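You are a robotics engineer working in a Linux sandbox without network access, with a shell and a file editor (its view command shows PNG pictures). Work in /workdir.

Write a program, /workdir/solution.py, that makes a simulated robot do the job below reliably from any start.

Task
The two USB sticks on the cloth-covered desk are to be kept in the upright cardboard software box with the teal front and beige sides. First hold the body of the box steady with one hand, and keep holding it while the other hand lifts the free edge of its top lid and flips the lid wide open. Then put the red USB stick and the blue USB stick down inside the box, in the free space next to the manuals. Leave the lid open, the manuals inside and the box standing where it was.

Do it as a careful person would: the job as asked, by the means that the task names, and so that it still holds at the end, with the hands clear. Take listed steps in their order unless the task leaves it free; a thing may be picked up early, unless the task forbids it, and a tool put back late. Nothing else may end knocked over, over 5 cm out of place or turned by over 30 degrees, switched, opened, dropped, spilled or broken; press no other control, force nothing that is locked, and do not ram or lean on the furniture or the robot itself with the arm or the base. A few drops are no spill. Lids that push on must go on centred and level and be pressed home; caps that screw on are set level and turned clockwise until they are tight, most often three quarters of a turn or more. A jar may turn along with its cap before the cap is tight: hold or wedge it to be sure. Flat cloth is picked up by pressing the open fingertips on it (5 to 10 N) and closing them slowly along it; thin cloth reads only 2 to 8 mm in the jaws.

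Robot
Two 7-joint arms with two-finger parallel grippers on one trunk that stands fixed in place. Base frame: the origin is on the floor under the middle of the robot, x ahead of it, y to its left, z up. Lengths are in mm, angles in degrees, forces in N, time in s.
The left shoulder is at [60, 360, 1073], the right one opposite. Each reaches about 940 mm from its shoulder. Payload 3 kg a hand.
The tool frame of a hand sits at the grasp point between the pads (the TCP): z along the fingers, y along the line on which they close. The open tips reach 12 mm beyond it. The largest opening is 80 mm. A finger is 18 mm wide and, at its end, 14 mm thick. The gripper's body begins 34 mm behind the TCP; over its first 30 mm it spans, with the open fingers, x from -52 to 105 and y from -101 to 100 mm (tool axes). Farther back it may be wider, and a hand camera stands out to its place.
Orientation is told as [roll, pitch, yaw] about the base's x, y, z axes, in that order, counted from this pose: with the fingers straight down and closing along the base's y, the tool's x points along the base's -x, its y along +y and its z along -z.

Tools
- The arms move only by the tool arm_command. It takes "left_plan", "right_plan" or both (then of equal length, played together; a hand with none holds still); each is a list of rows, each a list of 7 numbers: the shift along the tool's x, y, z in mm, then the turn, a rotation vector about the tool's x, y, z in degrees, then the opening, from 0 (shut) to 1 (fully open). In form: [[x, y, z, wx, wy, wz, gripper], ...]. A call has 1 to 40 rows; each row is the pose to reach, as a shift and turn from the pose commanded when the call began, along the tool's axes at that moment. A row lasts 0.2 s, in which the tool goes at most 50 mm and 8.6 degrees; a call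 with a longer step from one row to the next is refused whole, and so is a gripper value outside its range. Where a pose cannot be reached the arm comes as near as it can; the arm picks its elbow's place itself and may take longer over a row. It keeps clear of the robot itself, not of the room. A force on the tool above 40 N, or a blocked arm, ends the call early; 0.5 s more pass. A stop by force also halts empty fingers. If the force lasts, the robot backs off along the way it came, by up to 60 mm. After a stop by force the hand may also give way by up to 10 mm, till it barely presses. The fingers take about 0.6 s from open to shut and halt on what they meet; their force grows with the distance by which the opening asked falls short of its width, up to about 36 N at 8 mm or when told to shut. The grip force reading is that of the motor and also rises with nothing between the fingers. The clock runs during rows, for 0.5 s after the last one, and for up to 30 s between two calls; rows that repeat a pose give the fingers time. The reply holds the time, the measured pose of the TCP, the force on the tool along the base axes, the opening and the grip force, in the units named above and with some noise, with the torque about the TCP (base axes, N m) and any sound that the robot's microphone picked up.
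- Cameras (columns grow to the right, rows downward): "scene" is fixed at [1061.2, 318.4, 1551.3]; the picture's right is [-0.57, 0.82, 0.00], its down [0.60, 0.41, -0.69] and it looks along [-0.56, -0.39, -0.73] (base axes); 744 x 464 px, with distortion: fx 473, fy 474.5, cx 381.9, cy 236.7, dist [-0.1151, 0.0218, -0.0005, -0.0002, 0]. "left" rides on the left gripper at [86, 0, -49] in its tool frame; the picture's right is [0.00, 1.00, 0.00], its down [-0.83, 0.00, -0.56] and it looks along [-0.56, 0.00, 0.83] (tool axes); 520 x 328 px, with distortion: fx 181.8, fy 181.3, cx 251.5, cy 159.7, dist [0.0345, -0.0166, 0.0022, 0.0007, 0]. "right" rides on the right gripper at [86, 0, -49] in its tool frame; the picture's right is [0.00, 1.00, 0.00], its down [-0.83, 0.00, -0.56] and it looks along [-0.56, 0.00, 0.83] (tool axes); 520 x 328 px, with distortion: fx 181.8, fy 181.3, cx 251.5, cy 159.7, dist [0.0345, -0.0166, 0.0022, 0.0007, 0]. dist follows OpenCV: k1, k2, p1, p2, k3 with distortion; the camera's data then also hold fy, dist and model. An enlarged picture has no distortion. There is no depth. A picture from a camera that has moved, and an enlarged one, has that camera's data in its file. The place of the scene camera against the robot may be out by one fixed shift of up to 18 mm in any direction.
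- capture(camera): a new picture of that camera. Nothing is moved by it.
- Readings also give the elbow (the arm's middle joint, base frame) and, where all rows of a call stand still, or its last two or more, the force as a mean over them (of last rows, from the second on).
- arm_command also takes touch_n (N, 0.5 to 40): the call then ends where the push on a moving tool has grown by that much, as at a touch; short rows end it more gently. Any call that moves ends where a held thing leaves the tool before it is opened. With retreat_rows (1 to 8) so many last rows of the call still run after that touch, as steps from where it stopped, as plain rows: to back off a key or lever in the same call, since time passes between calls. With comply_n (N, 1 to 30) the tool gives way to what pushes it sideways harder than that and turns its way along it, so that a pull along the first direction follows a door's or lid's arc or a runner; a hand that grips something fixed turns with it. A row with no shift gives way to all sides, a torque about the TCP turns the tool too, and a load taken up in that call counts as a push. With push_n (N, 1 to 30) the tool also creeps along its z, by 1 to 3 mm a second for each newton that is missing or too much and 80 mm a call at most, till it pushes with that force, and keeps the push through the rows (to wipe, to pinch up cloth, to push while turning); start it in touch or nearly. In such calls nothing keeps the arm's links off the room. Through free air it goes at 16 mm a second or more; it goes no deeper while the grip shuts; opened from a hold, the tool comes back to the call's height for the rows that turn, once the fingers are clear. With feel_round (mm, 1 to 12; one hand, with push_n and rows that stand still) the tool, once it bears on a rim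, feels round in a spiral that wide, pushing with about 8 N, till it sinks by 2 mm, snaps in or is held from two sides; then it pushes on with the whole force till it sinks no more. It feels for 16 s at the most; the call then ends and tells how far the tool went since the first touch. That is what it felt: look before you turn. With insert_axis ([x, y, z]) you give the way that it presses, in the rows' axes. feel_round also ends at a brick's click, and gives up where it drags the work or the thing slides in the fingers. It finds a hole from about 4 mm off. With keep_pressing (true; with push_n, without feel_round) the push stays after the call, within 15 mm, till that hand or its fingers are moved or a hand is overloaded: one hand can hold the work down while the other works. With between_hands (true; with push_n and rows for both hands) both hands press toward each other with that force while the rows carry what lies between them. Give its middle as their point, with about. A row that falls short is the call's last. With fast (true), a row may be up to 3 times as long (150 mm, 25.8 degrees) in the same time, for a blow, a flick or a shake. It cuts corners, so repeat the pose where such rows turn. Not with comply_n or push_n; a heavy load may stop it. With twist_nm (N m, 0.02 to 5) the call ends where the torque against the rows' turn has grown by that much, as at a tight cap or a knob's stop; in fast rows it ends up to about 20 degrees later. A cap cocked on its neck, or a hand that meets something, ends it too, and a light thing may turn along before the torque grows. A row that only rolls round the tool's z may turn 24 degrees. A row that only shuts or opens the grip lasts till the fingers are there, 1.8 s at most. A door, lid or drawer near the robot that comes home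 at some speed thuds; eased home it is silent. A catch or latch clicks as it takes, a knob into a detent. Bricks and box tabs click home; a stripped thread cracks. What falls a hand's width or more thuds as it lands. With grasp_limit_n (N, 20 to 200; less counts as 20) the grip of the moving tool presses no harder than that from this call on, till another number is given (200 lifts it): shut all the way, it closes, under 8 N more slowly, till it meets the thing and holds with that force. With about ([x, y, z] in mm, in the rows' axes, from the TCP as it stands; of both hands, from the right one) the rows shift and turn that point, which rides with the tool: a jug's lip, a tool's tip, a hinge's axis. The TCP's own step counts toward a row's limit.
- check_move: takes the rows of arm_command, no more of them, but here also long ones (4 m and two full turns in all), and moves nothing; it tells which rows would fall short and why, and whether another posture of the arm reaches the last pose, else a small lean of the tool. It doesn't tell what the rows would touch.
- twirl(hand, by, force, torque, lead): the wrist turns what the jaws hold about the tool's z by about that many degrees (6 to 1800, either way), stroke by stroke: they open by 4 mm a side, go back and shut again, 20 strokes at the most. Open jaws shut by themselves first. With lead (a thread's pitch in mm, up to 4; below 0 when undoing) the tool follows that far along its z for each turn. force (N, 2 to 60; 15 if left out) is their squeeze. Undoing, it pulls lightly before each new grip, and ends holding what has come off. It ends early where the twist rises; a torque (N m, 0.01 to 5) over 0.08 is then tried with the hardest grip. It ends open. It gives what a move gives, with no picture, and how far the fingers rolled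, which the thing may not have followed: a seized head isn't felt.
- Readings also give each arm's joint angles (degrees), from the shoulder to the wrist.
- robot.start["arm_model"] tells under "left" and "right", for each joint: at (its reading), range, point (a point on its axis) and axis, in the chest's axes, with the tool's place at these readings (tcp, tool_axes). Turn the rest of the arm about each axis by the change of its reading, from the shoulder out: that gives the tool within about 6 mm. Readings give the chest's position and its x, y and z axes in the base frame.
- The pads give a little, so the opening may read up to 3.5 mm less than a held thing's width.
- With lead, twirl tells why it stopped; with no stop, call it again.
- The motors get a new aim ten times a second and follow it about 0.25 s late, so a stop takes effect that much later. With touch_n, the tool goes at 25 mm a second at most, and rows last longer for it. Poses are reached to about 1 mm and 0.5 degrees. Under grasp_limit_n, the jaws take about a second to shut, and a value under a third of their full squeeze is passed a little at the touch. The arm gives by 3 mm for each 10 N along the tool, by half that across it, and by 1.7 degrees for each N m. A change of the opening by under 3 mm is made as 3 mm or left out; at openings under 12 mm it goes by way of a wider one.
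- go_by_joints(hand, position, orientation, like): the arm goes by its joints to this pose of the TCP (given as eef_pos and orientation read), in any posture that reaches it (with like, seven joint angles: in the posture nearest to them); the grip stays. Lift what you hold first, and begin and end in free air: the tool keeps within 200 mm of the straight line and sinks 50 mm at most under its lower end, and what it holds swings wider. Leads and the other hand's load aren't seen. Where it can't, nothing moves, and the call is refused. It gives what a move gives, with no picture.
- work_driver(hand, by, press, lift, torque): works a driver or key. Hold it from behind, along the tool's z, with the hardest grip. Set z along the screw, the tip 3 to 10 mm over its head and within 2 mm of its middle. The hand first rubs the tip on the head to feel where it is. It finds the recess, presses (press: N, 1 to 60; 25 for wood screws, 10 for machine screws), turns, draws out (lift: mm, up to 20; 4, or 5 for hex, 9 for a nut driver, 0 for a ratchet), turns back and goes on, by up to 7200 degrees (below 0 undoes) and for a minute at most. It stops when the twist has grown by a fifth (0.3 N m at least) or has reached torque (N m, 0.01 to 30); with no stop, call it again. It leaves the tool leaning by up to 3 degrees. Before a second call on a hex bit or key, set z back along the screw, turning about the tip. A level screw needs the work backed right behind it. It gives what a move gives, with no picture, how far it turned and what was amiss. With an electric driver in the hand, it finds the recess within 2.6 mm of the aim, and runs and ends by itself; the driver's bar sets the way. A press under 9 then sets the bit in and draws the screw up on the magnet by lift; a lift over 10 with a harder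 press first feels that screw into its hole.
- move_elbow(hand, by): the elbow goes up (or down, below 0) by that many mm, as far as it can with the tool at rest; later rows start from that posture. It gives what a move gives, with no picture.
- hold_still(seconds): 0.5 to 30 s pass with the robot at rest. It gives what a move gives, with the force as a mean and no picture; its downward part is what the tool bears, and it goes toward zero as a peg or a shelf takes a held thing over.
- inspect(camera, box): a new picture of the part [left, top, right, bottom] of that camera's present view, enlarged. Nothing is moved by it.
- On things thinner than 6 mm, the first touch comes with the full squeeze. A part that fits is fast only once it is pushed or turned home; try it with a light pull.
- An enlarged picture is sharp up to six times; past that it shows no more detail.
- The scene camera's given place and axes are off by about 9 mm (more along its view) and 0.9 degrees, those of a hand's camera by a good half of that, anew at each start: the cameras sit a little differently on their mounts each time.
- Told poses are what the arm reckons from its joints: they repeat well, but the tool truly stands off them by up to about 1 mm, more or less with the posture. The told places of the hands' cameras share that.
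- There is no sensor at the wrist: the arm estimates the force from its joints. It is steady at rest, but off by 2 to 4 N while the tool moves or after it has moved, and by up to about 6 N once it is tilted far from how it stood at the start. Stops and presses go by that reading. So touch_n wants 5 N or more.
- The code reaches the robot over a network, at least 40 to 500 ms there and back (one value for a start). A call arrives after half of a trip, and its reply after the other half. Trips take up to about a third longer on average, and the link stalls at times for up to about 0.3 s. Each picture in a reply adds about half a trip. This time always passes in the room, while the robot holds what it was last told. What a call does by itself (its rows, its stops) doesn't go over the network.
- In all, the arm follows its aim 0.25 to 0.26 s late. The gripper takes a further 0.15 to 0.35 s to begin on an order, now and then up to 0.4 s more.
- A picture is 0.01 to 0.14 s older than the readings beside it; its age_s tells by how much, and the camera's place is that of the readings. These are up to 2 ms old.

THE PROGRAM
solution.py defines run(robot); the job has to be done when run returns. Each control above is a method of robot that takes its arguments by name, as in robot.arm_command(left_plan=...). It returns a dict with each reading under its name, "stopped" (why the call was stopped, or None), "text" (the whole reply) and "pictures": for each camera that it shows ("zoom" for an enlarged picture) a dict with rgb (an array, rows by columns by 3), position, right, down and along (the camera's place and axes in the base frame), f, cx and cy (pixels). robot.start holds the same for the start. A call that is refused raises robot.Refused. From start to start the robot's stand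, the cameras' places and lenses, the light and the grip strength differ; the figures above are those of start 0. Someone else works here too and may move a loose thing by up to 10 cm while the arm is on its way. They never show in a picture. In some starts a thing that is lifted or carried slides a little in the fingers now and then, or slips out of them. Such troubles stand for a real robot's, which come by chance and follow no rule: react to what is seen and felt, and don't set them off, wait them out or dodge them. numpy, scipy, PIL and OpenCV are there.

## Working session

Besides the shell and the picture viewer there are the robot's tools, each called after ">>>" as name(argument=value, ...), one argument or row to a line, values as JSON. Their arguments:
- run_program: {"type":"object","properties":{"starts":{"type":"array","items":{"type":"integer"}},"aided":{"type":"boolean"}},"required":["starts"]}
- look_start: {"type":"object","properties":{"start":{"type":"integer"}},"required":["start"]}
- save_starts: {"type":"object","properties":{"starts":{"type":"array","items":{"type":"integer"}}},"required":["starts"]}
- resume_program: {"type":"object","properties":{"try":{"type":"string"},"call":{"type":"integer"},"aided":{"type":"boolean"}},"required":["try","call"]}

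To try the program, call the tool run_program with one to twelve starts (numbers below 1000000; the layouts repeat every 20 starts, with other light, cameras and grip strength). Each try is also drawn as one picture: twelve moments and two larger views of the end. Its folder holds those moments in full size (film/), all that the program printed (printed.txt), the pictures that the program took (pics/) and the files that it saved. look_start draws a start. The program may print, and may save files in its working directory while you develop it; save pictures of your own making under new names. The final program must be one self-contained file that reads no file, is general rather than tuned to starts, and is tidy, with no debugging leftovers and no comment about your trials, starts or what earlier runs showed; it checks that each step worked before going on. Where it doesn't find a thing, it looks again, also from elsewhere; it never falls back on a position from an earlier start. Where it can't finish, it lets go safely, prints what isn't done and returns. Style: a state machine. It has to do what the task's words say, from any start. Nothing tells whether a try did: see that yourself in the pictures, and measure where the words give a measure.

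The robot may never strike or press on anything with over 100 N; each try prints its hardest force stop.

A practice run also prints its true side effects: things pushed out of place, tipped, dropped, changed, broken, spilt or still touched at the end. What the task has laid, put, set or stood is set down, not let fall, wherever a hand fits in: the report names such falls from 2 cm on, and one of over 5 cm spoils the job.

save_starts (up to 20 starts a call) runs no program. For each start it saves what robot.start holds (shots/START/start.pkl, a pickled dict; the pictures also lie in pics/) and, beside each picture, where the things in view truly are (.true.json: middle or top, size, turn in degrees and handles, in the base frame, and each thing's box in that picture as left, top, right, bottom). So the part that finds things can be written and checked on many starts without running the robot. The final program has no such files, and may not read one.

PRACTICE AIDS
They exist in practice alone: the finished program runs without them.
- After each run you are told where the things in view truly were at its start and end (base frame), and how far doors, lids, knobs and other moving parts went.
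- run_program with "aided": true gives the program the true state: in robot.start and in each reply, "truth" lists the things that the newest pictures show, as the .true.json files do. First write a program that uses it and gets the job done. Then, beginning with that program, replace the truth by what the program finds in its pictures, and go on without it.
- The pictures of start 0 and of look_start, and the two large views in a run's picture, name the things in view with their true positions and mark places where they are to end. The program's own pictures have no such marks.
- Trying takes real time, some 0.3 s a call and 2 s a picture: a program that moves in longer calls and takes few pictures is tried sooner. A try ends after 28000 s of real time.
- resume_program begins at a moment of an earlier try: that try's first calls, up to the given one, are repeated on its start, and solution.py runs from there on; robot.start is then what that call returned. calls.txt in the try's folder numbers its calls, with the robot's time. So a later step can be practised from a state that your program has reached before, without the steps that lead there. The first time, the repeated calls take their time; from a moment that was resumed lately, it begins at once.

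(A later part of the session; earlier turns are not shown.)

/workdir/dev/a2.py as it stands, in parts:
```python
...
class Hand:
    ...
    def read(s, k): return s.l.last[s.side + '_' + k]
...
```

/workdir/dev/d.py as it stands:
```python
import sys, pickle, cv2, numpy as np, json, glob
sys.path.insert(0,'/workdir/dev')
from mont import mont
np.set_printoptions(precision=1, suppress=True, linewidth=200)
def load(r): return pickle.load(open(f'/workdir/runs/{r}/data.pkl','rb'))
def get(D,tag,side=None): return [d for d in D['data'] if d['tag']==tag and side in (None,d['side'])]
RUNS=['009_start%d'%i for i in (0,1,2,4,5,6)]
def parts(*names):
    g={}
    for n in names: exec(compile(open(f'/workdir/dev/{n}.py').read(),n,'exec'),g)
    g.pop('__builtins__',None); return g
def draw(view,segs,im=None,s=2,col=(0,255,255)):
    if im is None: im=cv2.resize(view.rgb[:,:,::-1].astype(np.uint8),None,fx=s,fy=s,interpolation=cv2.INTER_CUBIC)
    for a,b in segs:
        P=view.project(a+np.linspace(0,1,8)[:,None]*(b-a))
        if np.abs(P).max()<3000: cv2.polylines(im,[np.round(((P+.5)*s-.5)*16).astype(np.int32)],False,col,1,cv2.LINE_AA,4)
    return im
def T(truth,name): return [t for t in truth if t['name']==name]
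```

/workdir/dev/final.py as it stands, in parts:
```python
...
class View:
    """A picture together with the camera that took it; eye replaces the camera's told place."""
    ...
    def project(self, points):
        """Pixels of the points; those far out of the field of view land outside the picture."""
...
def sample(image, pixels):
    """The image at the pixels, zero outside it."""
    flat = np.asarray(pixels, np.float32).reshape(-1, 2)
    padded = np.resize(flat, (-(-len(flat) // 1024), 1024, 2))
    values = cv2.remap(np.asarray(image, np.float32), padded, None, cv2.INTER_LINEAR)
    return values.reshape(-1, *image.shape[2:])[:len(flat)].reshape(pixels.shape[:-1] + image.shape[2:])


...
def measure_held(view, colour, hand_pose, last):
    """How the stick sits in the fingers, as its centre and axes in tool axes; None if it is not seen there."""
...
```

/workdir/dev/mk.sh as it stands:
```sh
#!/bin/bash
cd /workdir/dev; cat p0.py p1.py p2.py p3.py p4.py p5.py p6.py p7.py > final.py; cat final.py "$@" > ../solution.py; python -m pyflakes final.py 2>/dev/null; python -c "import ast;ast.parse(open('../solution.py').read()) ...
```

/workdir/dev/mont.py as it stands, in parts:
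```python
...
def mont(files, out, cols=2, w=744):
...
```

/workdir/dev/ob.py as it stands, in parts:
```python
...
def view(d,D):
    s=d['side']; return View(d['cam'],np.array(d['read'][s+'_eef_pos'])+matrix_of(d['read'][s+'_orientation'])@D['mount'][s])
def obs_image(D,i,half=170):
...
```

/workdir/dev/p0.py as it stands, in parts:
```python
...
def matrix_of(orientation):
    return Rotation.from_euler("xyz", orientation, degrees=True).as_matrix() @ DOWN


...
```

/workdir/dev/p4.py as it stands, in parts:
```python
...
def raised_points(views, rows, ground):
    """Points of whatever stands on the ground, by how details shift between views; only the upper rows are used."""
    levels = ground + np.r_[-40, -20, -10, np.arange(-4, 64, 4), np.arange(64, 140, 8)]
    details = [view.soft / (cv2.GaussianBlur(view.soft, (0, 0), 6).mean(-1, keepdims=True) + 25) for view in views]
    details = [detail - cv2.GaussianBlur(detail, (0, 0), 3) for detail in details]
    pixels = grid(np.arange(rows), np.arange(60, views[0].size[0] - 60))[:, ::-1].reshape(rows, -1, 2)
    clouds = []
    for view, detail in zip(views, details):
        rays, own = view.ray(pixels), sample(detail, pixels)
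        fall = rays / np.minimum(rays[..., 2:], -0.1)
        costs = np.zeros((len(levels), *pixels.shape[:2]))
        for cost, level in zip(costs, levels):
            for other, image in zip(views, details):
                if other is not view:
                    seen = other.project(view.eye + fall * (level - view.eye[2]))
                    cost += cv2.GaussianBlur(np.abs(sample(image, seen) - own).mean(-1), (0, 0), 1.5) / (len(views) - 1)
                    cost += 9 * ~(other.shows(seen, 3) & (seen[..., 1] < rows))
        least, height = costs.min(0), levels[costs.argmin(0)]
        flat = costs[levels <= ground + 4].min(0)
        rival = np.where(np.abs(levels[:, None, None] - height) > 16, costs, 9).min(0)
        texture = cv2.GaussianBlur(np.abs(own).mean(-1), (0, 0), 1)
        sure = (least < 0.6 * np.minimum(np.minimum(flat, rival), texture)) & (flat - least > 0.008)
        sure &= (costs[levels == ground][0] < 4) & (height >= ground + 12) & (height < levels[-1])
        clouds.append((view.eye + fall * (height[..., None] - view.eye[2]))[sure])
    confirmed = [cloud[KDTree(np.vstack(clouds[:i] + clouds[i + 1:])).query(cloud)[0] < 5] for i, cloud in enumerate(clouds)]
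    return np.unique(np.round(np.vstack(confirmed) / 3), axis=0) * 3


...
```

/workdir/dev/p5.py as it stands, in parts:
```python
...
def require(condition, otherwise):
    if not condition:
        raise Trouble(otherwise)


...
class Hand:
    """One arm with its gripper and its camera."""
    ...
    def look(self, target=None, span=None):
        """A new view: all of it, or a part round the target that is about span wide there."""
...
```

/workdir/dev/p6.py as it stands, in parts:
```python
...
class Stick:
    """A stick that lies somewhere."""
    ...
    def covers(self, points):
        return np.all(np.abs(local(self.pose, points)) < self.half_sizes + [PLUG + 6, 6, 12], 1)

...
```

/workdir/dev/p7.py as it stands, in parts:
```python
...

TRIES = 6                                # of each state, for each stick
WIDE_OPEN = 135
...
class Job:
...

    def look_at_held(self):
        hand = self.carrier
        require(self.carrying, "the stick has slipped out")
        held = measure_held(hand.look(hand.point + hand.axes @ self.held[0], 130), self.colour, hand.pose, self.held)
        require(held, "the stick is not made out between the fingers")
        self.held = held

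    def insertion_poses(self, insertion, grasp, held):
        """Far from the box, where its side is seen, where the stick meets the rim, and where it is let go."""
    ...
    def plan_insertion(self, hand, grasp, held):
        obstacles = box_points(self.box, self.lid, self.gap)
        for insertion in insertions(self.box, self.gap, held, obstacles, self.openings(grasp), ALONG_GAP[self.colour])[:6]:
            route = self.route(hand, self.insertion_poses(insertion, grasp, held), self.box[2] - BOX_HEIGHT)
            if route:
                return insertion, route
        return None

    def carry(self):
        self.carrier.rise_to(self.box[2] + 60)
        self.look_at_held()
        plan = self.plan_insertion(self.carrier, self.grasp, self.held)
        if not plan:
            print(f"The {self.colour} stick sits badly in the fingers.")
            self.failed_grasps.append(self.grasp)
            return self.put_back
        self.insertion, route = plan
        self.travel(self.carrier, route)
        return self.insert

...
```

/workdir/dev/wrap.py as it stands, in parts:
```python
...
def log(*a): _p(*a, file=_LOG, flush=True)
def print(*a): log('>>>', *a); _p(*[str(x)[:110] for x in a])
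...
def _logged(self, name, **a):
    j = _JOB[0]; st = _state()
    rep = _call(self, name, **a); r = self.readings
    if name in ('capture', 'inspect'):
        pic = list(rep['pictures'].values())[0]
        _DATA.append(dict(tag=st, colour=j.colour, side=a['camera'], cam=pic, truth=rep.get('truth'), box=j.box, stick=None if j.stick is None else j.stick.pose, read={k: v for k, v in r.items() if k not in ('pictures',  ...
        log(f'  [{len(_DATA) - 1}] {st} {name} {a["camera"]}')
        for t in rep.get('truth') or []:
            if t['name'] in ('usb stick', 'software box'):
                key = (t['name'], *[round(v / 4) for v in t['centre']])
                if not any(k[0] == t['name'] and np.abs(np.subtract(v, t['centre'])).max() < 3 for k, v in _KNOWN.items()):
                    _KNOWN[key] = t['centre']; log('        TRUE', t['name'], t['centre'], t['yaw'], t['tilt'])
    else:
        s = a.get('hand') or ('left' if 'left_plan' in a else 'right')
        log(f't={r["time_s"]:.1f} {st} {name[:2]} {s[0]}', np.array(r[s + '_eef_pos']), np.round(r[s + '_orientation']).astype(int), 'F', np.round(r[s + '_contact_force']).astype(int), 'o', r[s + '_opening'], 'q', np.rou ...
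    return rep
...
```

View /workdir/dev/m.png

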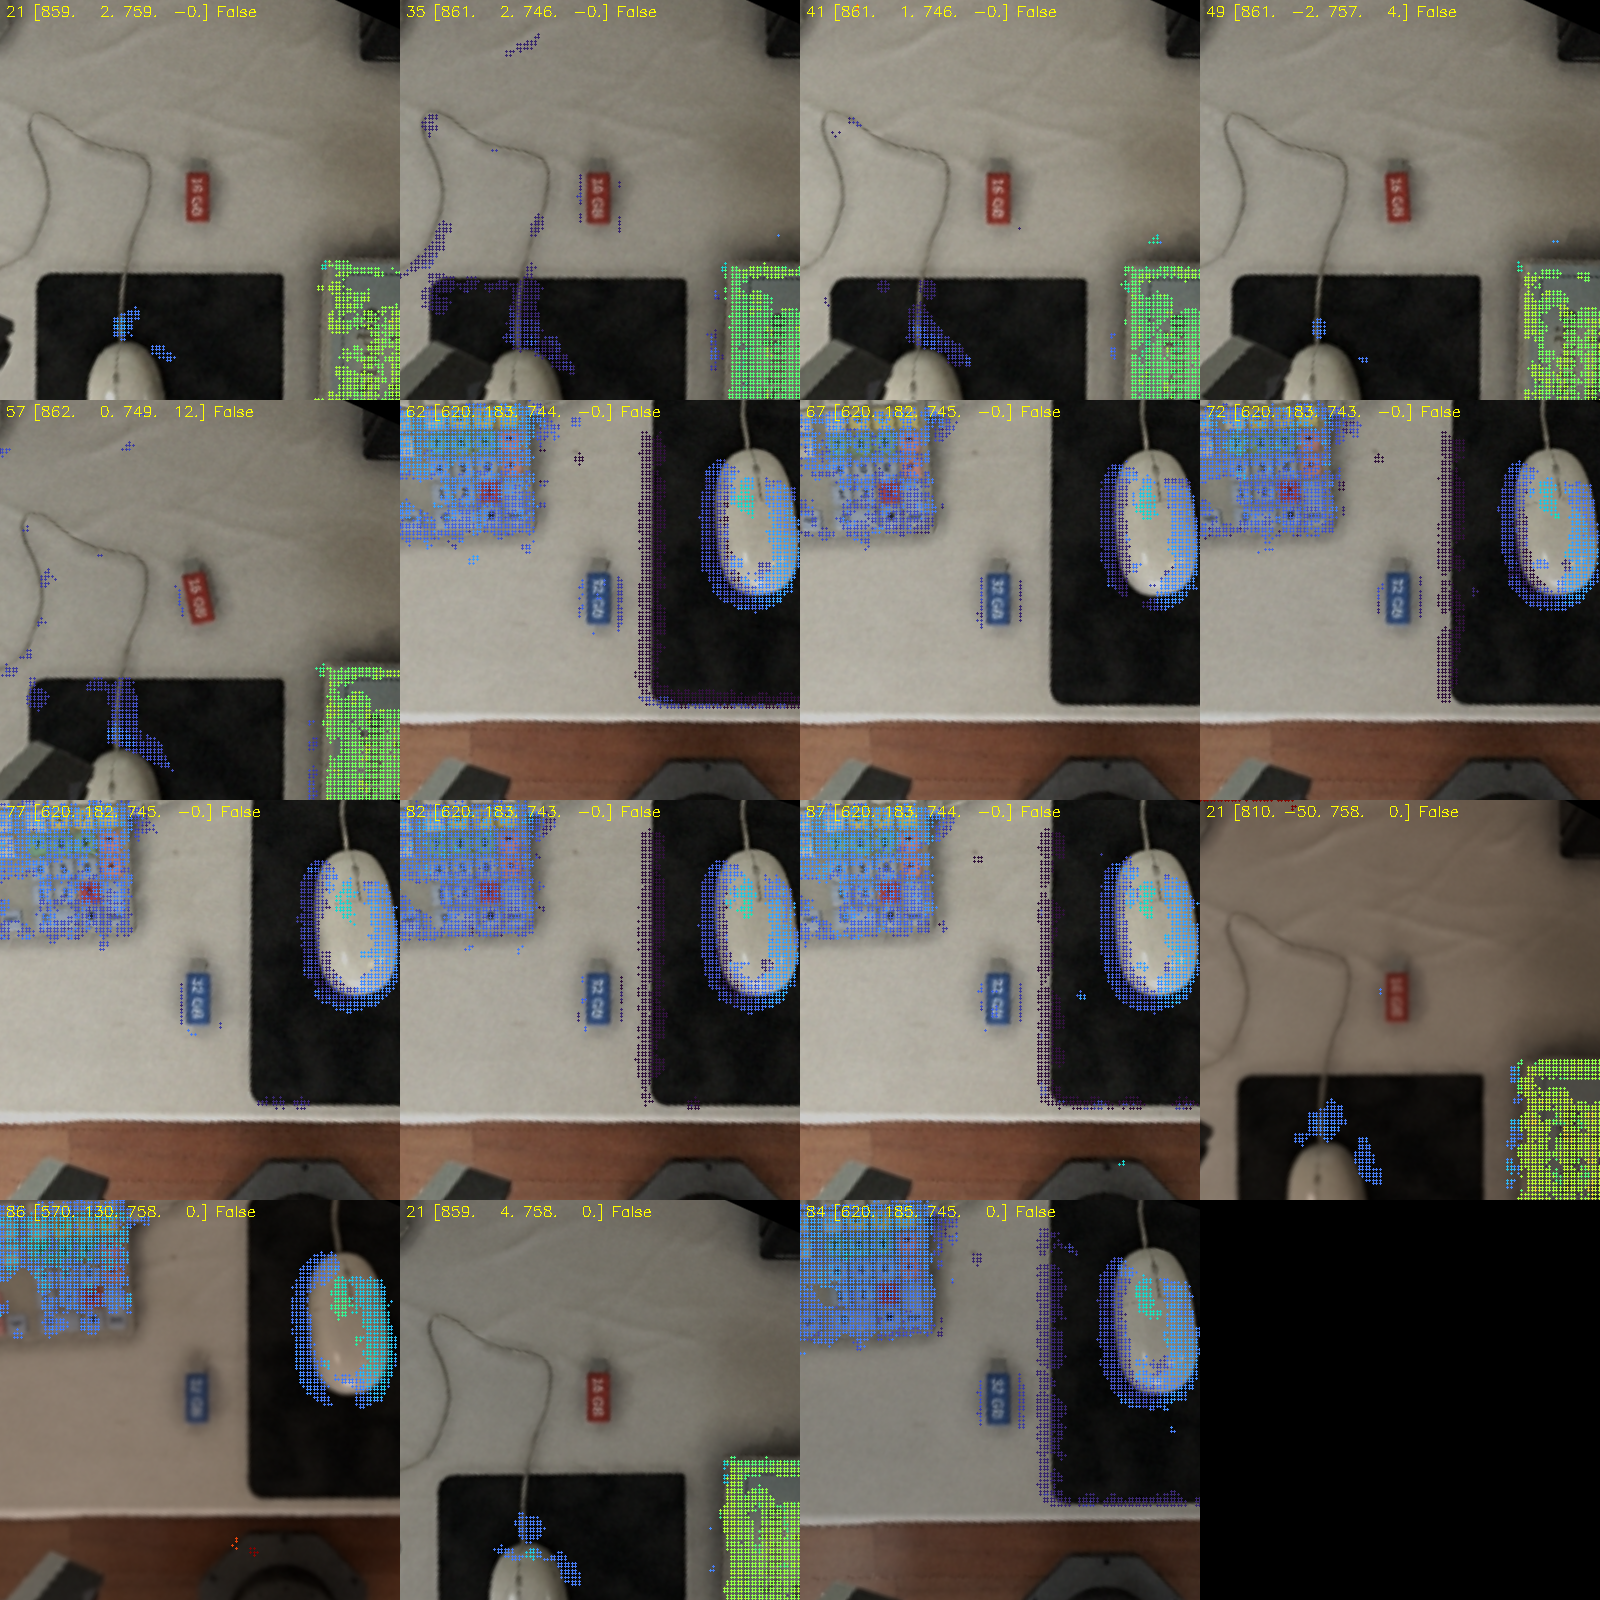

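```bash
cd /workdir/dev; python - <<'EOF'
def sub(f, a, b):
    s=open(f).read(); assert s.count(a)==1, (f, a, s.count(a)); open(f,'w').write(s.replace(a,b))
sub('p4.py','''    levels = ground + np.r_[-40, -20, -10, np.arange(-4, 64, 4), np.arange(64, 140, 8)]
''','''    levels = ground + np.r_[20 - ground, -500, -300, -200, -140, -100, -70, -40, -20, -10, np.arange(-4, 64, 4), np.arange(64, 140, 8)]
''')
sub('p4.py','''        sure &= (costs[levels == ground][0] < 4) & (height >= ground + 12) & (height < levels[-1])
''','''        sure &= (costs[levels == ground][0] < 4) & (height >= ground + 12) & (height < levels[-1])
        slope = np.hypot(*np.linalg.norm(np.gradient(sample(view.soft, pixels), axis=(0, 1)), axis=-1))
        sure &= slope > 0.6 * cv2.dilate(slope, np.ones((9, 9)))
''')
EOF
./mk.sh wrap.py; cat > t20.py <<'EOF'
from ob import *
import time
ims=[]
for r,ks in (('011_start0',(0,1,5,6)),('011_start1',(0,-1)),('011_start3',(0,3,5,-1))):
    D=load(r); I=[i for i,d in enumerate(D['data']) if d['tag']=='obstacles']
    for k in ks:
        i=I[k]; d=D['data'][i]
        V=[view(e,D) for e in D['data'][:i] if e['tag'].startswith('find_stick.scan')][-3:]
        h=Hand.__new__(Hand); cam=View(D['start']['pictures']['left']); st=D['start']; A=matrix_of(st['left_orientation']); cam.eye=D['mount']['left']; cam.axes=A.T@cam.axes
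        d['stick']=d['stick'].copy(); d['stick'][2]=755; s=Stick(d['stick'],False)
        t=time.time(); P=raised_points(V,int(cam.project([11,0,13])[1]),750.); print(r,k,len(P),'%.1f'%(time.time()-t))
        d['points']=P[~s.covers(P)]; ims.append(obs_image(D,i))
mont(ims,'/workdir/dev/m.png',4,400)
EOF
python t20.py
```

```text
1286 final.py
011_start0 0 893 2.3
011_start0 1 1382 2.4
011_start0 5 1477 2.4
011_start0 6 906 2.4
011_start1 0 1642 2.4
011_start1 -1 2920 2.5
011_start3 0 1554 2.5
011_start3 3 1946 2.6
011_start3 5 2006 2.6
011_start3 -1 2029 2.5
```

View /workdir/dev/m.png

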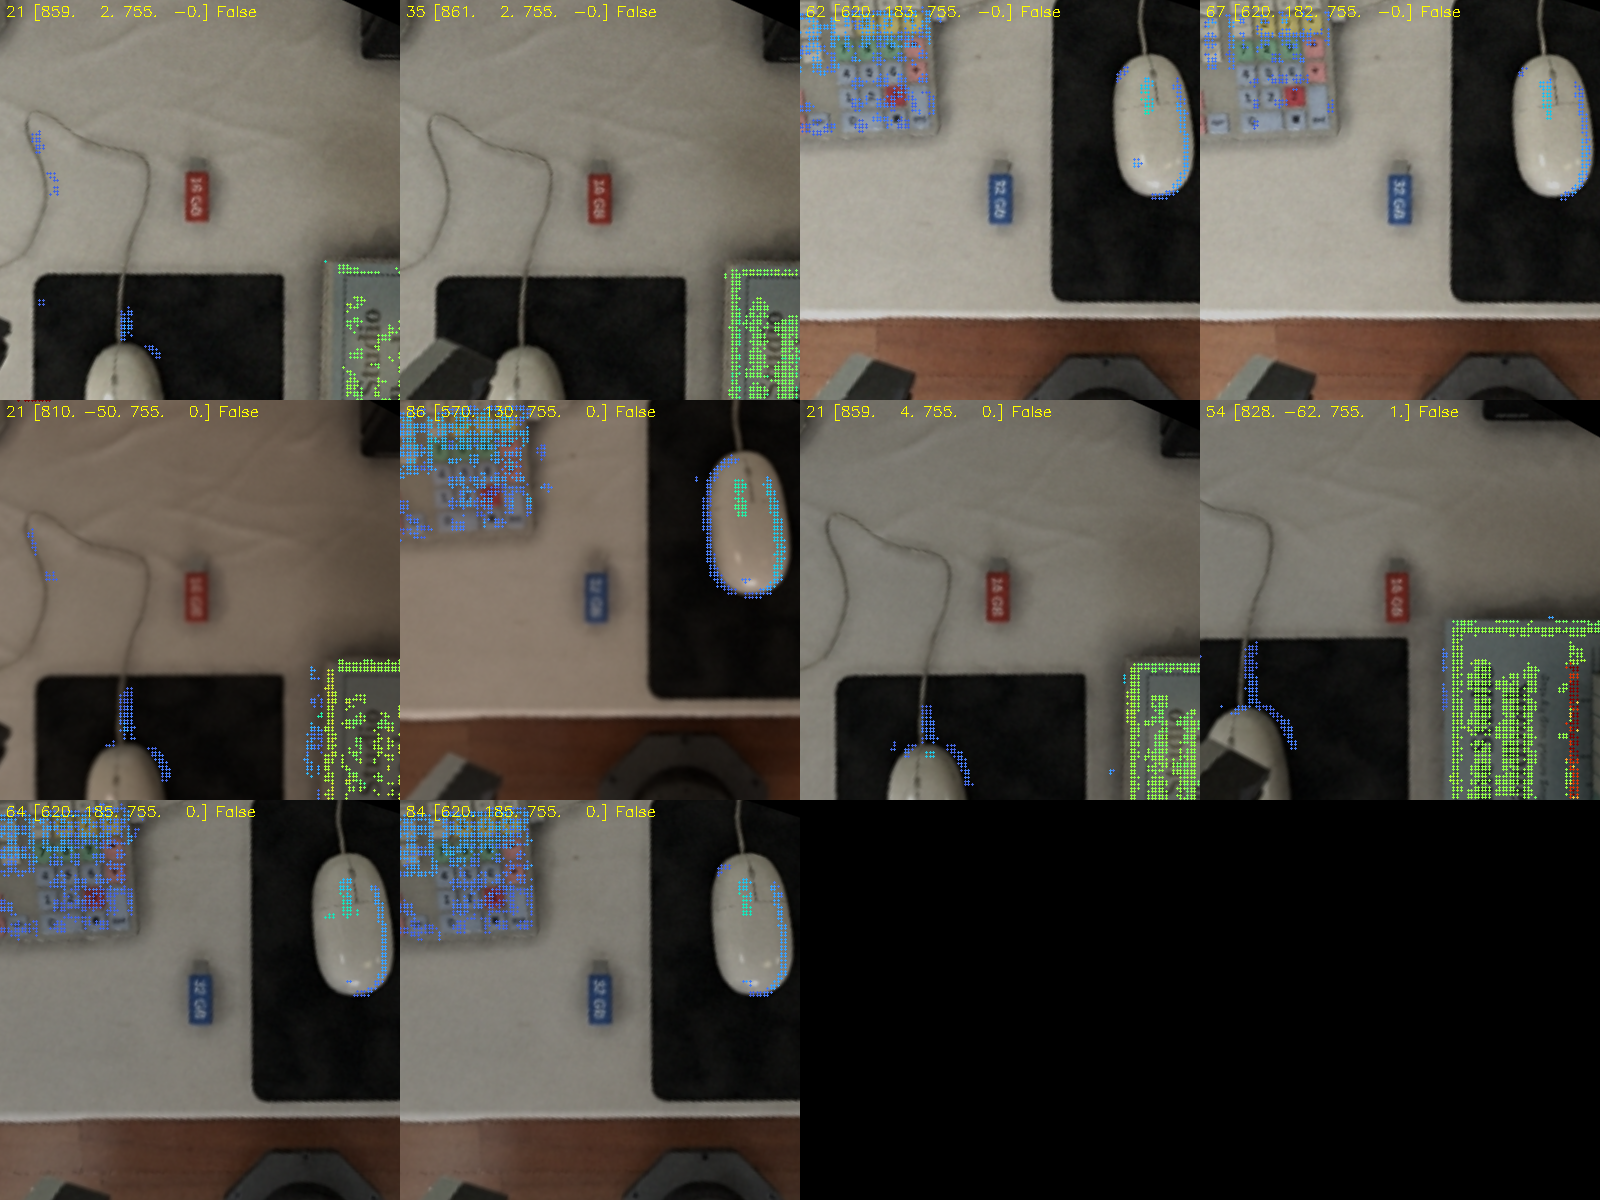

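```bash
cd /workdir/dev; cat > sub.py <<'EOF'
def sub(f, a, b):
    s=open(f).read(); assert s.count(a)==1, (f, a, s.count(a)); open(f,'w').write(s.replace(a,b))
EOF
python - <<'EOF'
from sub import sub
sub('p7.py','''    def look_at_held(self):
        hand = self.carrier
        require(self.carrying, "the stick has slipped out")
        held = measure_held(hand.look(hand.point + hand.axes @ self.held[0], 130), self.colour, hand.pose, self.held)
        require(held, "the stick is not made out between the fingers")
        self.held = held
''','''    def look_at_held(self):
        """Measures how the stick sits in the fingers; tells whether it was made out."""
        hand = self.carrier
        require(self.carrying, "the stick has slipped out")
        held = measure_held(hand.look(hand.point + hand.axes @ self.held[0], 130), self.colour, hand.pose, self.held)
        self.held = held or self.held
        return held is not None
''')
sub('p7.py','''        self.look_at_held()
        plan = self.plan_insertion(self.carrier, self.grasp, self.held)
''','''        plan = self.look_at_held() and self.plan_insertion(self.carrier, self.grasp, self.held)
''')
sub('p7.py','''        self.look_at_held()
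        _, _, entry''','''        require(self.look_at_held(), "the stick is not made out between the fingers")
        _, _, entry''')
sub('p7.py','TRIES = 6 ','TRIES = 8 ')
sub('wrap.py','''    else:
        s = a.get''','''    elif name == 'check_move':
        log('       CHECK_MOVE', rep['text'][:200])
    else:
        s = a.get''')
EOF
./mk.sh wrap.py
cat > lg.sh <<'EOF'
#!/bin/bash
grep -v "^  \[" /workdir/runs/$1/log.txt | sed -E 's/\.(go|move|send|grip|look|confirm)//g; s/ +/ /g' | cut -c1-${2:-175}
EOF
chmod +x lg.sh
```

```text
1286 final.py
```

>>> run_program(
  starts=[0,1,3],
  aided=true,
)

```text
start 0: the program crashed; ended at 298 s after 290 calls; force stops 0; side effects: none; picture: runs/013_start0/film.png
truly, at the start (base frame, mm): software box middle [700.0, -239.0, 868.0], turned 180.0 degrees; software box lid middle [700.0, -239.0, 937.0], turned to -0.0 degrees (shut 0.0, open 170.0); usb stick middle [865.0, 0.0, 755.0], turned -90.0 degrees; usb stick middle [625.0, 180.0, 755.0], turned -90.0 degrees; handbook cover middle [711.0, -220.0, 799.0], turned to -0.0 degrees (shut 0.0, open 175.0); handbook middle [710.0, -220.0, 787.0], turned -91.0 degrees; left mouse button middle [710.0, 74.0, 774.0], slid to -0.0 (shut 0.0, open 1.0)
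truly, at the end (base frame, mm): software box middle [700.0, -240.0, 868.0], turned -180.0 degrees; software box lid middle [700.0, -297.0, 945.0], turned to 164.5 degrees (shut 0.0, open 170.0); usb stick middle [865.0, 0.0, 755.0], turned -90.0 degrees; usb stick middle [625.0, 180.0, 755.0], turned -90.0 degrees; keypad dot key middle [684.0, 265.0, 759.0], slid to -0.0 (shut 0.0, open 2.0); keypad zero key middle [683.0, 293.0, 759.0], slid to -0.0 (shut 0.0, open 2.0); keypad enter key middle [695.0, 247.0, 759.0], slid to -0.0 (shut 0.0, open 2.0); keypad three key middle [703.0, 266.0, 760.0], slid to -0.0 (shut 0.0, open 2.0); keypad two key middle [702.0, 285.0, 760.0], slid to -0.0 (shut 0.0, open 2.0); right key middle [681.0, 329.0, 759.0], slid to -0.0 (shut 0.0, open 2.0); keypad one key middle [701.0, 304.0, 760.0], slid to -0.0 (shut 0.0, open 2.0); keypad plus key middle [723.0, 248.0, 762.0], slid to -0.0 (shut 0.0, open 2.0); keypad six key middle [722.0, 267.0, 762.0], slid to -0.0 (shut 0.0, open 2.0); keypad five key middle [721.0, 286.0, 762.0], slid to -0.0 (shut 0.0, open 2.0); down key middle [680.0, 348.0, 759.0], slid to -0.0 (shut 0.0, open 2.0); keypad four key middle [720.0, 305.0, 762.0], slid to -0.0 (shut 0.0, open 2.0)
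truly, parts that move: software box lid turns from 0 (shut) to 170 (open) degrees: -0 at the start, -0 to 164.5 on the way, 164.5 at the end; handbook cover turns from 0 (shut) to 175 (open) degrees: -0 at the start, -0 to -0 on the way, -0 at the end; left mouse button slides from 0 (shut) to 1 (open) mm: -0 at the start, -0 to -0 on the way, -0 at the end; right mouse button slides from 0 (shut) to 1 (open) mm: -0 at the start, -0 to -0 on the way, -0 at the end; scroll wheel turns from 0 (shut) to 360 (open) degrees: -0 at the start, -0 to -0 on the way, -0 at the end; keypad enter key slides from 0 (shut) to 2 (open) mm: -0 at the start, -0 to -0 on the way, -0 at the end; keypad dot key slides from 0 (shut) to 2 (open) mm: -0 at the start, -0 to -0 on the way, -0 at the end; keypad plus key slides from 0 (shut) to 2 (open) mm: -0 at the start, -0 to -0 on the way, -0 at the end
The red stick is not found.
find_stick: the blue stick did not stay where it was
find_stick: the blue stick did not stay where it was
find_stick: the blue stick did not stay where it was
find_stick: the blue stick did not stay where it was
find_stick: the blue stick did not stay where it was
find_stick: the blue stick did not stay where it was
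find_stick: the blue stick did not stay where it was
find_stick: the blue stick did not stay where it was
find_stick: given up
t 297.0
Traceback (most recent call last):
  File "solution.py", line 1337, in run
    try: j.run()
         ~~~~~^^
  File "solution.py", line 918, in run
    state = state() if tries[state, self.colour] <= TRIES else self.give_up(state)
                                                               ~~~~~~~~~~~~^^^^^^^
  File "solution.py", line 933, in give_up
    self.put_back()
    ~~~~~~~~~~~~~^^
  File "solution.py", line 1250, in put_back
    hand, pose = self.carrier, self.grasp.pose(self.stick)
                               ^^^^^^^^^^^^^^^
AttributeError: 'NoneType' object has no attribute 'pose'

start 1: the program crashed; ended at 157 s after 168 calls; force stops 0; side effects: none; picture: runs/013_start1/film.png
truly, at the start (base frame, mm): software box middle [650.0, -289.0, 868.0], turned 180.0 degrees; software box lid middle [650.0, -289.0, 937.0], turned to -0.0 degrees (shut 0.0, open 170.0); usb stick middle [815.0, -50.0, 755.0], turned -90.0 degrees; usb stick middle [575.0, 130.0, 755.0], turned -90.0 degrees
truly, at the end (base frame, mm): software box middle [651.0, -291.0, 868.0], turned -179.0 degrees; software box lid middle [651.0, -348.0, 945.0], turned to 165.0 degrees (shut 0.0, open 170.0); usb stick middle [824.0, -111.0, 755.0], turned -93.0 degrees; usb stick middle [575.0, 130.0, 755.0], turned -90.0 degrees; monitor power key middle [985.0, -48.0, 857.0], slid to -0.0 (shut 0.0, open 2.0); brighter key middle [985.0, -24.0, 857.0], slid to -0.0 (shut 0.0, open 2.0); dimmer key middle [985.0, 0.0, 857.0], slid to -0.0 (shut 0.0, open 2.0); mouse cord middle [794.0, 58.0, 753.0]; right mouse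 button middle [663.0, -6.0, 774.0], slid to -0.0 (shut 0.0, open 1.0); left mouse button middle [660.0, 24.0, 774.0], slid to -0.0 (shut 0.0, open 1.0); computer mouse middle [627.0, 5.0, 770.0], turned -84.0 degrees; mouse mat middle [613.0, -18.0, 751.0], turned -90.0 degrees; manual middle [650.0, -274.0, 867.0], turned -179.0 degrees; manual middle [651.0, -291.0, 867.0], turned -179.0 degrees; monitor screen middle [1017.0, 200.0, 1033.0], turned to -0.0 degrees (shut -6.0, open 15.0); handbook cover middle [661.0, -270.0, 799.0], turned to -0.0 degrees (shut 0.0, open 175.0)
truly, parts that move: software box lid turns from 0 (shut) to 170 (open) degrees: -0 at the start, -0 to 165 on the way, 165 at the end; handbook cover turns from 0 (shut) to 175 (open) degrees: -0 at the start, -0 to -0 on the way, -0 at the end; course book cover turns from 0 (shut) to 175 (open) degrees: -0 at the start, -0 to -0 on the way, -0 at the end; right mouse button slides from 0 (shut) to 1 (open) mm: -0 at the start, -0 to -0 on the way, -0 at the end; scroll wheel turns from 0 (shut) to 360 (open) degrees: -0 at the start, -0 to -0 on the way, -0 at the end; left mouse button slides from 0 (shut) to 1 (open) mm: -0 at the start, -0 to -0 on the way, -0 at the end; keypad enter key slides from 0 (shut) to 2 (open) mm: -0 at the start, -0 to -0 on the way, -0 at the end; keypad dot key slides from 0 (shut) to 2 (open) mm: -0 at the start, -0 to -0 on the way, -0 at the end
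find_stick: the red stick did not stay where it was
find_stick: the red stick did not stay where it was
find_stick: the red stick did not stay where it was
find_stick: the red stick did not stay where it was
find_stick: the red stick did not stay where it was
pick: the red stick is no longer where it was
find_stick: the red stick did not stay where it was
find_stick: the red stick did not stay where it was
find_stick: given up
t 156.4
Traceback (most recent call last):
  File "solution.py", line 1337, in run
    try: j.run()
         ~~~~~^^
  File "solution.py", line 918, in run
    state = state() if tries[state, self.colour] <= TRIES else self.give_up(state)
                                                               ~~~~~~~~~~~~^^^^^^^
  File "solution.py", line 933, in give_up
    self.put_back()
    ~~~~~~~~~~~~~^^
  File "solution.py", line 1250, in put_back
    hand, pose = self.carrier, self.grasp.pose(self.stick)
                               ~~~~~~~~~~~~~~~^^^^^^^^^^^^
  File "solution.py", line 810, in pose
    axes = turn(Z, self.heading(stick) + self.skew) @ turn(X, self.roll) @ leaning(self.tilt)
                   ~~~~~~~~~~~~^^^^^^^
  File "solution.py", line 806, in heading
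    return stick.pose[3] + 90 * self.quarter
           ^^^^^^^^^^
AttributeError: 'NoneType' object has no attribute 'pose'

start 3: the program ran to its end; ended at 256 s after 231 calls; force stops 0; side effects: none; picture: runs/013_start3/film.png
truly, at the start (base frame, mm): software box middle [700.0, -239.0, 868.0], turned 180.0 degrees; software box lid middle [700.0, -239.0, 937.0], turned to -0.0 degrees (shut 0.0, open 170.0); usb stick middle [865.0, 0.0, 755.0], turned -90.0 degrees; usb stick middle [625.0, 180.0, 755.0], turned -90.0 degrees; left mouse button middle [710.0, 74.0, 774.0], slid to -0.0 (shut 0.0, open 1.0); handbook cover middle [711.0, -220.0, 799.0], turned to -0.0 degrees (shut 0.0, open 175.0); computer mouse middle [677.0, 55.0, 770.0], turned -84.0 degrees; right mouse button middle [713.0, 44.0, 774.0], slid to -0.0 (shut 0.0, open 1.0); handbook middle [710.0, -220.0, 787.0], turned -91.0 degrees; keypad enter key middle [695.0, 247.0, 759.0], slid to -0.0 (shut 0.0, open 2.0); keypad plus key middle [723.0, 248.0, 762.0], slid to -0.0 (shut 0.0, open 2.0); keypad dot key middle [684.0, 265.0, 759.0], slid to -0.0 (shut 0.0, open 2.0); keypad minus key middle [742.0, 249.0, 764.0], slid to -0.0 (shut 0.0, open 2.0); keypad three key middle [703.0, 266.0, 760.0], slid to -0.0 (shut 0.0, open 2.0); keypad six key middle [722.0, 267.0, 762.0], slid to -0.0 (shut 0.0, open 2.0); keypad star key middle [760.0, 250.0, 765.0], slid to -0.0 (shut 0.0, open 2.0)
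truly, at the end (base frame, mm): software box middle [700.0, -241.0, 868.0], turned -180.0 degrees; software box lid middle [700.0, -298.0, 945.0], turned to 164.6 degrees (shut 0.0, open 170.0); usb stick middle [724.0, -258.0, 831.0], turned 1.0 degrees; usb stick middle [677.0, -257.0, 831.0], turned 2.0 degrees; right mouse button middle [713.0, 44.0, 774.0], slid to -0.0 (shut 0.0, open 1.0); computer mouse middle [677.0, 55.0, 770.0], turned -84.0 degrees; left mouse button middle [710.0, 74.0, 774.0], slid to -0.0 (shut 0.0, open 1.0); manual middle [700.0, -224.0, 867.0], turned 180.0 degrees; mouse mat middle [663.0, 32.0, 751.0], turned -90.0 degrees; manual middle [700.0, -240.0, 867.0], turned 180.0 degrees; handbook cover middle [711.0, -220.0, 799.0], turned to -0.0 degrees (shut 0.0, open 175.0); handbook middle [710.0, -220.0, 787.0], turned -91.0 degrees; course book cover middle [710.0, -221.0, 775.0], turned to -0.0 degrees (shut 0.0, open 175.0); course book middle [710.0, -221.0, 762.0], turned -91.0 degrees; mouse cord middle [844.0, 108.0, 753.0]; keypad enter key middle [695.0, 247.0, 759.0], slid to -0.0 (shut 0.0, open 2.0)
truly, parts that move: software box lid turns from 0 (shut) to 170 (open) degrees: -0 at the start, -0 to 164.6 on the way, 164.6 at the end; left mouse button slides from 0 (shut) to 1 (open) mm: -0 at the start, -0 to -0 on the way, -0 at the end; handbook cover turns from 0 (shut) to 175 (open) degrees: -0 at the start, -0 to -0 on the way, -0 at the end; right mouse button slides from 0 (shut) to 1 (open) mm: -0 at the start, -0 to -0 on the way, -0 at the end; keypad enter key slides from 0 (shut) to 2 (open) mm: -0 at the start, -0 to -0 on the way, -0 at the end; keypad plus key slides from 0 (shut) to 2 (open) mm: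 -0 at the start, -0 to -0 on the way, -0 at the end; keypad dot key slides from 0 (shut) to 2 (open) mm: -0 at the start, -0 to -0 on the way, -0 at the end; keypad minus key slides from 0 (shut) to 2 (open) mm: -0 at the start, -0 to -0 on the way, -0 at the end
find_stick: the red stick did not stay where it was
find_stick: the red stick did not stay where it was
find_stick: the red stick did not stay where it was
find_stick: the red stick did not stay where it was
CHECK True 24.36446 []
find_stick: the blue stick did not stay where it was
find_stick: the blue stick did not stay where it was
find_stick: the blue stick did not stay where it was
insert: stopped in row 7 (left hand): the force on the tool changed by as much as was asked; the commanded pos
insert: stopped in row 12 (left hand): the force on the tool changed by as much as was asked; the commanded po
CHECK True 200.83112 []
Done: the lid is open and both sticks are in the box.
t 255.7
```

```bash
cd /workdir/dev; ./lg.sh 013_start0 130| grep -n -A28 "find_gap" | tail -27; echo; ./lg.sh 013_start3 | tail -75 | grep -v "scan\|search_stick" | cut -c1-170
```

```text
38- CHECK_MOVE every row is in reach
39-t=74.9 find_stick.scan.travel ar l [699. 146.8 994.1] [ 0 25 157] F [-2 0 0] o 79.9 q [ -30 26 50 114 -36 26 -161] 
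40-t=75.9 find_stick.scan ar l [700.3 145.7 994.4] [ 0 25 157] F [-2 0 0] o 79.9 q [ -29 26 49 114 -36 26 -160] 
41-t=77.6 find_stick.scan ar l [634. 118.6 993.6] [ 0 25 157] F [0 0 0] o 79.9 q [ -32 17 54 126 -33 22 -156] 
42-t=79.2 find_stick.scan ar l [660.6 52.4 994.6] [ 0 25 157] F [-1 0 1] o 79.9 q [ -18 25 47 114 -41 28 -147] 
43- search_stick [(1.3, [860, 0, 749, 180], False), (0.72, [858, 0, 753, 179], True), (0.3, [857, -1, 739, -148], False)] 0.1s
44- measure_stick (([859.8, -0.6, 752.1, 179.7]), f32(0.875)) 0.1s
45- measure_stick (([869.5, 2.1, 729.8, 179.8]), f32(0.5281663)) 0.1s
46- search_stick [(1.02, [618, 184, 746, -181], False), (0.9, [614, 187, 737, 181], False), (0.89, [618, 178, 743, 177], True)] 0.1s
47- measure_stick (([ 620.4, 180.5, 756.4, -180.3]), f32(0.8636364)) 0.1s
48- measure_stick (([ 633.8, 148.8, 822.4, -180.3]), f32(0.6636406)) 0.1s
49- CHECK_MOVE every row is in reach
50-t=83.2 find_stick.scan.travel ar l [830.3 67. 995.5] [ 0 25 156] F [0 0 1] o 79.9 q [ -7 52 42 71 -40 45 -166] 
51-t=84.2 find_stick.scan ar l [830.1 67.4 994.2] [ 0 25 155] F [-1 1 0] o 79.9 q [ -7 52 42 71 -41 45 -165] 
52-t=86.0 find_stick.scan ar l [764.2 42.8 993.5] [ 0 25 156] F [-1 1 1] o 79.9 q [ -10 42 42 89 -42 37 -156] 
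53-t=87.6 find_stick.scan ar l [789.5 -22.4 995.1] [ 0 24 156] F [0 1 1] o 79.9 q [ 2 51 40 71 -42 46 -156] 
54- search_stick [(1.29, [860, 2, 752, 179], False), (1.28, [861, 2, 754, 179], False), (0.72, [860, -1, 746, 181], True)] 0.1s
55- measure_stick (([859. , 1.8, 759.3, 179.7]), f32(0.6666667)) 0.1s
56- measure_stick (([858.9, -0.6, 755.6, 179.6]), f32(0.55)) 0.1s
57- search_stick [(1.71, [622, 182, 754, 179], False), (1.69, [625, 181, 758, -181], False), (1.33, [623, 177, 752, -178], True)] 0.1
58- measure_stick (([622. , 182.1, 757.8, 180. ]), f32(0.8899336)) 0.1s
59- measure_stick (([639.3, 160.2, 787.8, 179.9]), f32(0.6363636)) 0.1s
60- CHECK_MOVE every row is in reach
61-t=91.6 find_stick.scan.travel ar l [699.7 143.8 992.8] [ 0 26 157] F [ 1 -1 0] o 79.9 q [ -29 27 49 115 -36 26 -161] 
62-t=92.6 find_stick.scan ar l [700.9 146. 994.4] [ 0 25 157] F [1 0 0] o 79.9 q [ -29 26 49 114 -36 27 -161] 
63-t=94.3 find_stick.scan ar l [633.8 118.7 993.2] [ 0 25 157] F [0 1 0] o 79.9 q [ -32 17 54 126 -33 22 -156] 
64-t=96.0 find_stick.scan ar l [661.2 53. 995. ] [ 0 24 157] F [0 1 1] o 79.9 q [ -18 25 47 113 -40 29 -148] 

 measure_stick (([ 621.1, 184.2, 743.4, -179.8]), f32(0.82871735)) 0.1s
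 measure_stick (([ 619.3, 185.6, 755.6, -179.8]), f32(0.55)) 0.1s
t=181.4 find_stick ar l [582.5 249.4 999.3] [ 0 25 163] F [0 0 1] o 36.0 q [-108 8 118 144 -13 15 -177] 
 measure_stick (([619.3, 183.2, 757. , 0.3]), f32(0.7826087)) 0.1s
 measure_stick (([619.3, 186. , 756.2, 0.2]), f32(0.55)) 0.1s
 raised_points 1842 2.0s
 PLAN Grasp(side='left', quarter=0, tilt=28, skew=0, roll=0) [-142.3 -2.6 159. 136.3 -26.6 16. -138.7] 0.1s
 CHECK_MOVE every row is in reach
t=185.1 pick.travel ar l [610.8 183.8 998.3] [ 0 28 -180] F [-1 0 1] o 36.0 q [-105 -5 122 137 -19 15 -144] 
t=192.2 pick ar l [608.7 182.4 836.1] [ 0 28 -180] F [0 0 0] o 36.0 q [-135 -28 154 137 -2 -8 -153] 
 measure_stick (([618.8, 180.6, 754.7, 0.2]), f32(1.0)) 0.0s
t=194.8 pick ar l [609.2 180.8 790.5] [ 0 28 -180] F [ 0 -2 0] o 36.0 q [-138 -36 158 134 -3 -13 -150] 
 measure_stick (([618.5, 180.1, 754.2, 0.3]), f32(1.0)) 0.0s
t=196.1 pick ar l [608.9 180.4 775.8] [ 0 28 -180] F [ 1 -2 1] o 36.0 q [-137 -38 157 133 -2 -14 -149] 
t=199.5 pick ar l [608.2 179.7 765.1] [ 0 28 180] F [ 0 -1 2] o 36.0 q [-138 -40 158 132 -3 -15 -149] STOP stopped in row 14 (left hand): the force on the tool changed by
t=202.1 pick ar l [608.2 179.6 765.1] [ 0 28 180] F [ 0 -1 2] o 18.0 q [-138 -40 158 132 -3 -15 -149] 
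t=204.6 carry ar l [608.4 180.3 998.6] [ 0 28 180] F [ 1 -1 -1] o 18.0 q [-112 -4 129 137 -22 16 -142] 
 TRUE usb stick [625.0, 180.0, 988.0] -90.0 90
 measure_held (array([ 4.2, -0.1, 15.3]), np.float64(25.4)) 0.1s
 CHECK_MOVE every row is in reach
t=209.0 carry.travel ar l [ 678.4 -11.8 1006.7] [ 0 -65 -91] F [-1 1 1] o 18.0 q [-127 -36 139 98 97 75 -122] 
t=210.4 insert ar l [ 677. -107.6 1005. ] [ 0 -65 -91] F [0 1 3] o 18.0 q [-122 -44 139 89 103 71 -115] 
 TRUE usb stick [677.0, -119.0, 986.0] -1.0 2
 measure_box [ 699.2 -240.3 938.4 15.1] 0.0s
t=212.9 insert ar l [ 677.1 -251. 1003.6] [ 0 -65 -74] F [0 0 2] o 18.0 q [-112 -57 138 70 114 45 -99] 
 TRUE usb stick [680.0, -262.0, 985.0] 15.0 2
 measure_held (array([ 6.1, 0. , 15.3]), np.float64(25.2)) 0.1s
t=214.5 insert ar l [ 676.3 -254.4 988.9] [ 0 -65 -75] F [0 1 0] o 18.0 q [-112 -58 138 69 116 46 -100] 
t=216.4 insert ar l [ 676.2 -254.4 983.2] [ 0 -65 -75] F [1 0 1] o 18.0 q [-112 -59 138 69 116 46 -100] STOP stopped in row 7 (left hand): the force on the tool changed b
>>> insert: stopped in row 7 (left hand): the force on the tool changed by as much as was asked; the commanded pose now lies on the row's line, as far along as the tool g
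t=217.2 regain ar l [ 676.6 -254.5 997.3] [ 0 -64 -75] F [0 1 0] o 18.0 q [-112 -58 137 69 115 46 -98] 
 TRUE usb stick [679.0, -265.0, 979.0] 15.0 2
 measure_held (array([ 6.1, 0.1, 15.3]), np.float64(25.2)) 0.1s
t=219.1 carry.travel ar l [ 676.1 -253.7 1099.1] [ 0 -64 -75] F [0 0 2] o 18.0 q [-109 -52 131 68 107 48 -88] 
 CHECK_MOVE every row is in reach
t=221.1 carry.travel ar l [ 614.9 -26.2 1097.3] [ 0 -65 -75] F [1 1 1] o 18.0 q [ -99 -16 123 116 99 51 -114] 
t=222.8 insert ar l [ 640.6 -118.6 1005.6] [ 0 -65 -75] F [-1 0 1] o 18.0 q [-106 -38 132 102 116 54 -116] 
 TRUE usb stick [643.0, -128.0, 985.0] 15.0 1
 measure_box [ 697.9 -228.4 939.2 2.5] 0.4s
t=225.8 insert ar l [ 673.3 -236.1 1006.7] [ 1 -65 -88] F [0 0 1] o 18.0 q [-115 -57 136 70 111 61 -103] 
 TRUE usb stick [674.0, -246.0, 986.0] 2.0 0
 measure_held (array([ 8.8, 0. , 15.8]), np.float64(22.9)) 0.1s
t=227.4 insert ar l [ 673.3 -236. 992.7] [ 0 -67 -88] F [-1 0 0] o 18.0 q [-116 -58 137 70 114 62 -106] 
t=230.3 insert ar l [ 673.3 -236. 977.3] [ 0 -67 -88] F [1 2 1] o 18.0 q [-116 -59 138 70 116 62 -107] STOP stopped in row 12 (left hand): the force on the tool changed b
>>> insert: stopped in row 12 (left hand): the force on the tool changed by as much as was asked; the commanded pose now lies on the row's line, as far along as the tool 
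t=231.0 regain ar l [ 673.2 -235.7 999.2] [ 0 -67 -88] F [-2 1 0] o 18.0 q [-116 -57 136 70 114 62 -105] 
 TRUE usb stick [674.0, -247.0, 979.0] 2.0 3
 measure_held (array([ 8.6, -0. , 15.7]), np.float64(23.1)) 0.1s
t=232.9 carry.travel ar l [ 673.2 -236.1 1098.6] [ 0 -67 -88] F [0 1 1] o 18.0 q [-114 -52 131 69 110 64 -96] 
 CHECK_MOVE every row is in reach
t=234.8 carry.travel ar l [ 662.4 -1.4 1099.9] [ 0 -67 -87] F [0 2 2] o 18.0 q [-113 -29 123 103 98 77 -114] 
t=236.5 insert ar l [ 667.1 -96. 1008.7] [ 0 -67 -87] F [-1 0 0] o 18.0 q [-115 -43 132 95 110 72 -117] 
 TRUE usb stick [667.0, -106.0, 985.0] 2.0 1
 measure_box [ 700.7 -236.9 938.6 3. ] 0.4s
t=239.1 insert ar l [ 676.1 -244. 1008. ] [ 0 -67 -87] F [0 3 1] o 18.0 q [-116 -58 136 68 114 61 -103] 
 TRUE usb stick [676.0, -255.0, 984.0] 3.0 1
 measure_held (array([11.8, -0.1, 16.9]), np.float64(21.6)) 0.1s
t=240.7 insert ar l [ 675.7 -245.4 994.8] [ 0 -68 -87] F [1 1 0] o 18.0 q [-116 -59 137 68 116 61 -105] 
t=245.1 insert ar l [ 676.4 -244.7 957.9] [ 0 -68 -87] F [ 1 -1 2] o 18.0 q [-117 -62 138 67 119 62 -108] 
t=247.6 insert ar l [ 676.4 -244.7 957.9] [ 0 -68 -87] F [ 1 -1 2] o 36.0 q [-117 -62 138 67 119 62 -108] thud
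t=248.8 check_stick ar l [ 675.9 -244.6 1003.7] [ 0 -68 -87] F [0 1 0] o 36.0 q [-116 -59 135 68 117 62 -104] 
t=250.6 check_stick ar l [ 663.9 -10. 1010.7] [ 0 -69 -87] F [0 0 0] o 36.0 q [-118 -37 129 105 107 79 -123] 
t=253.2 check_stick_down ar r [ 696.7 -254.1 1108.7] [ 0 0 -177] F [-1 -1 0] o 79.9 q [ 43 20 -40 91 13 74 -182] 
 TRUE usb stick [677.0, -257.0, 831.0] 2.0 0
 measure_box [ 700.9 -234.2 938.6 -0.2] 0.4s
 floor_change 200.83112 0.0s
>>> CHECK True 200.83112 []
t=255.7 withdraw.park go r [ 519.4 -561.2 1200.2] [ 0 0 -180] F [ 0 -1 0] o 79.9 q [ 34 -18 -50 111 -14 81 -192] 
>>> Done: the lid is open and both sticks are in the box.
```

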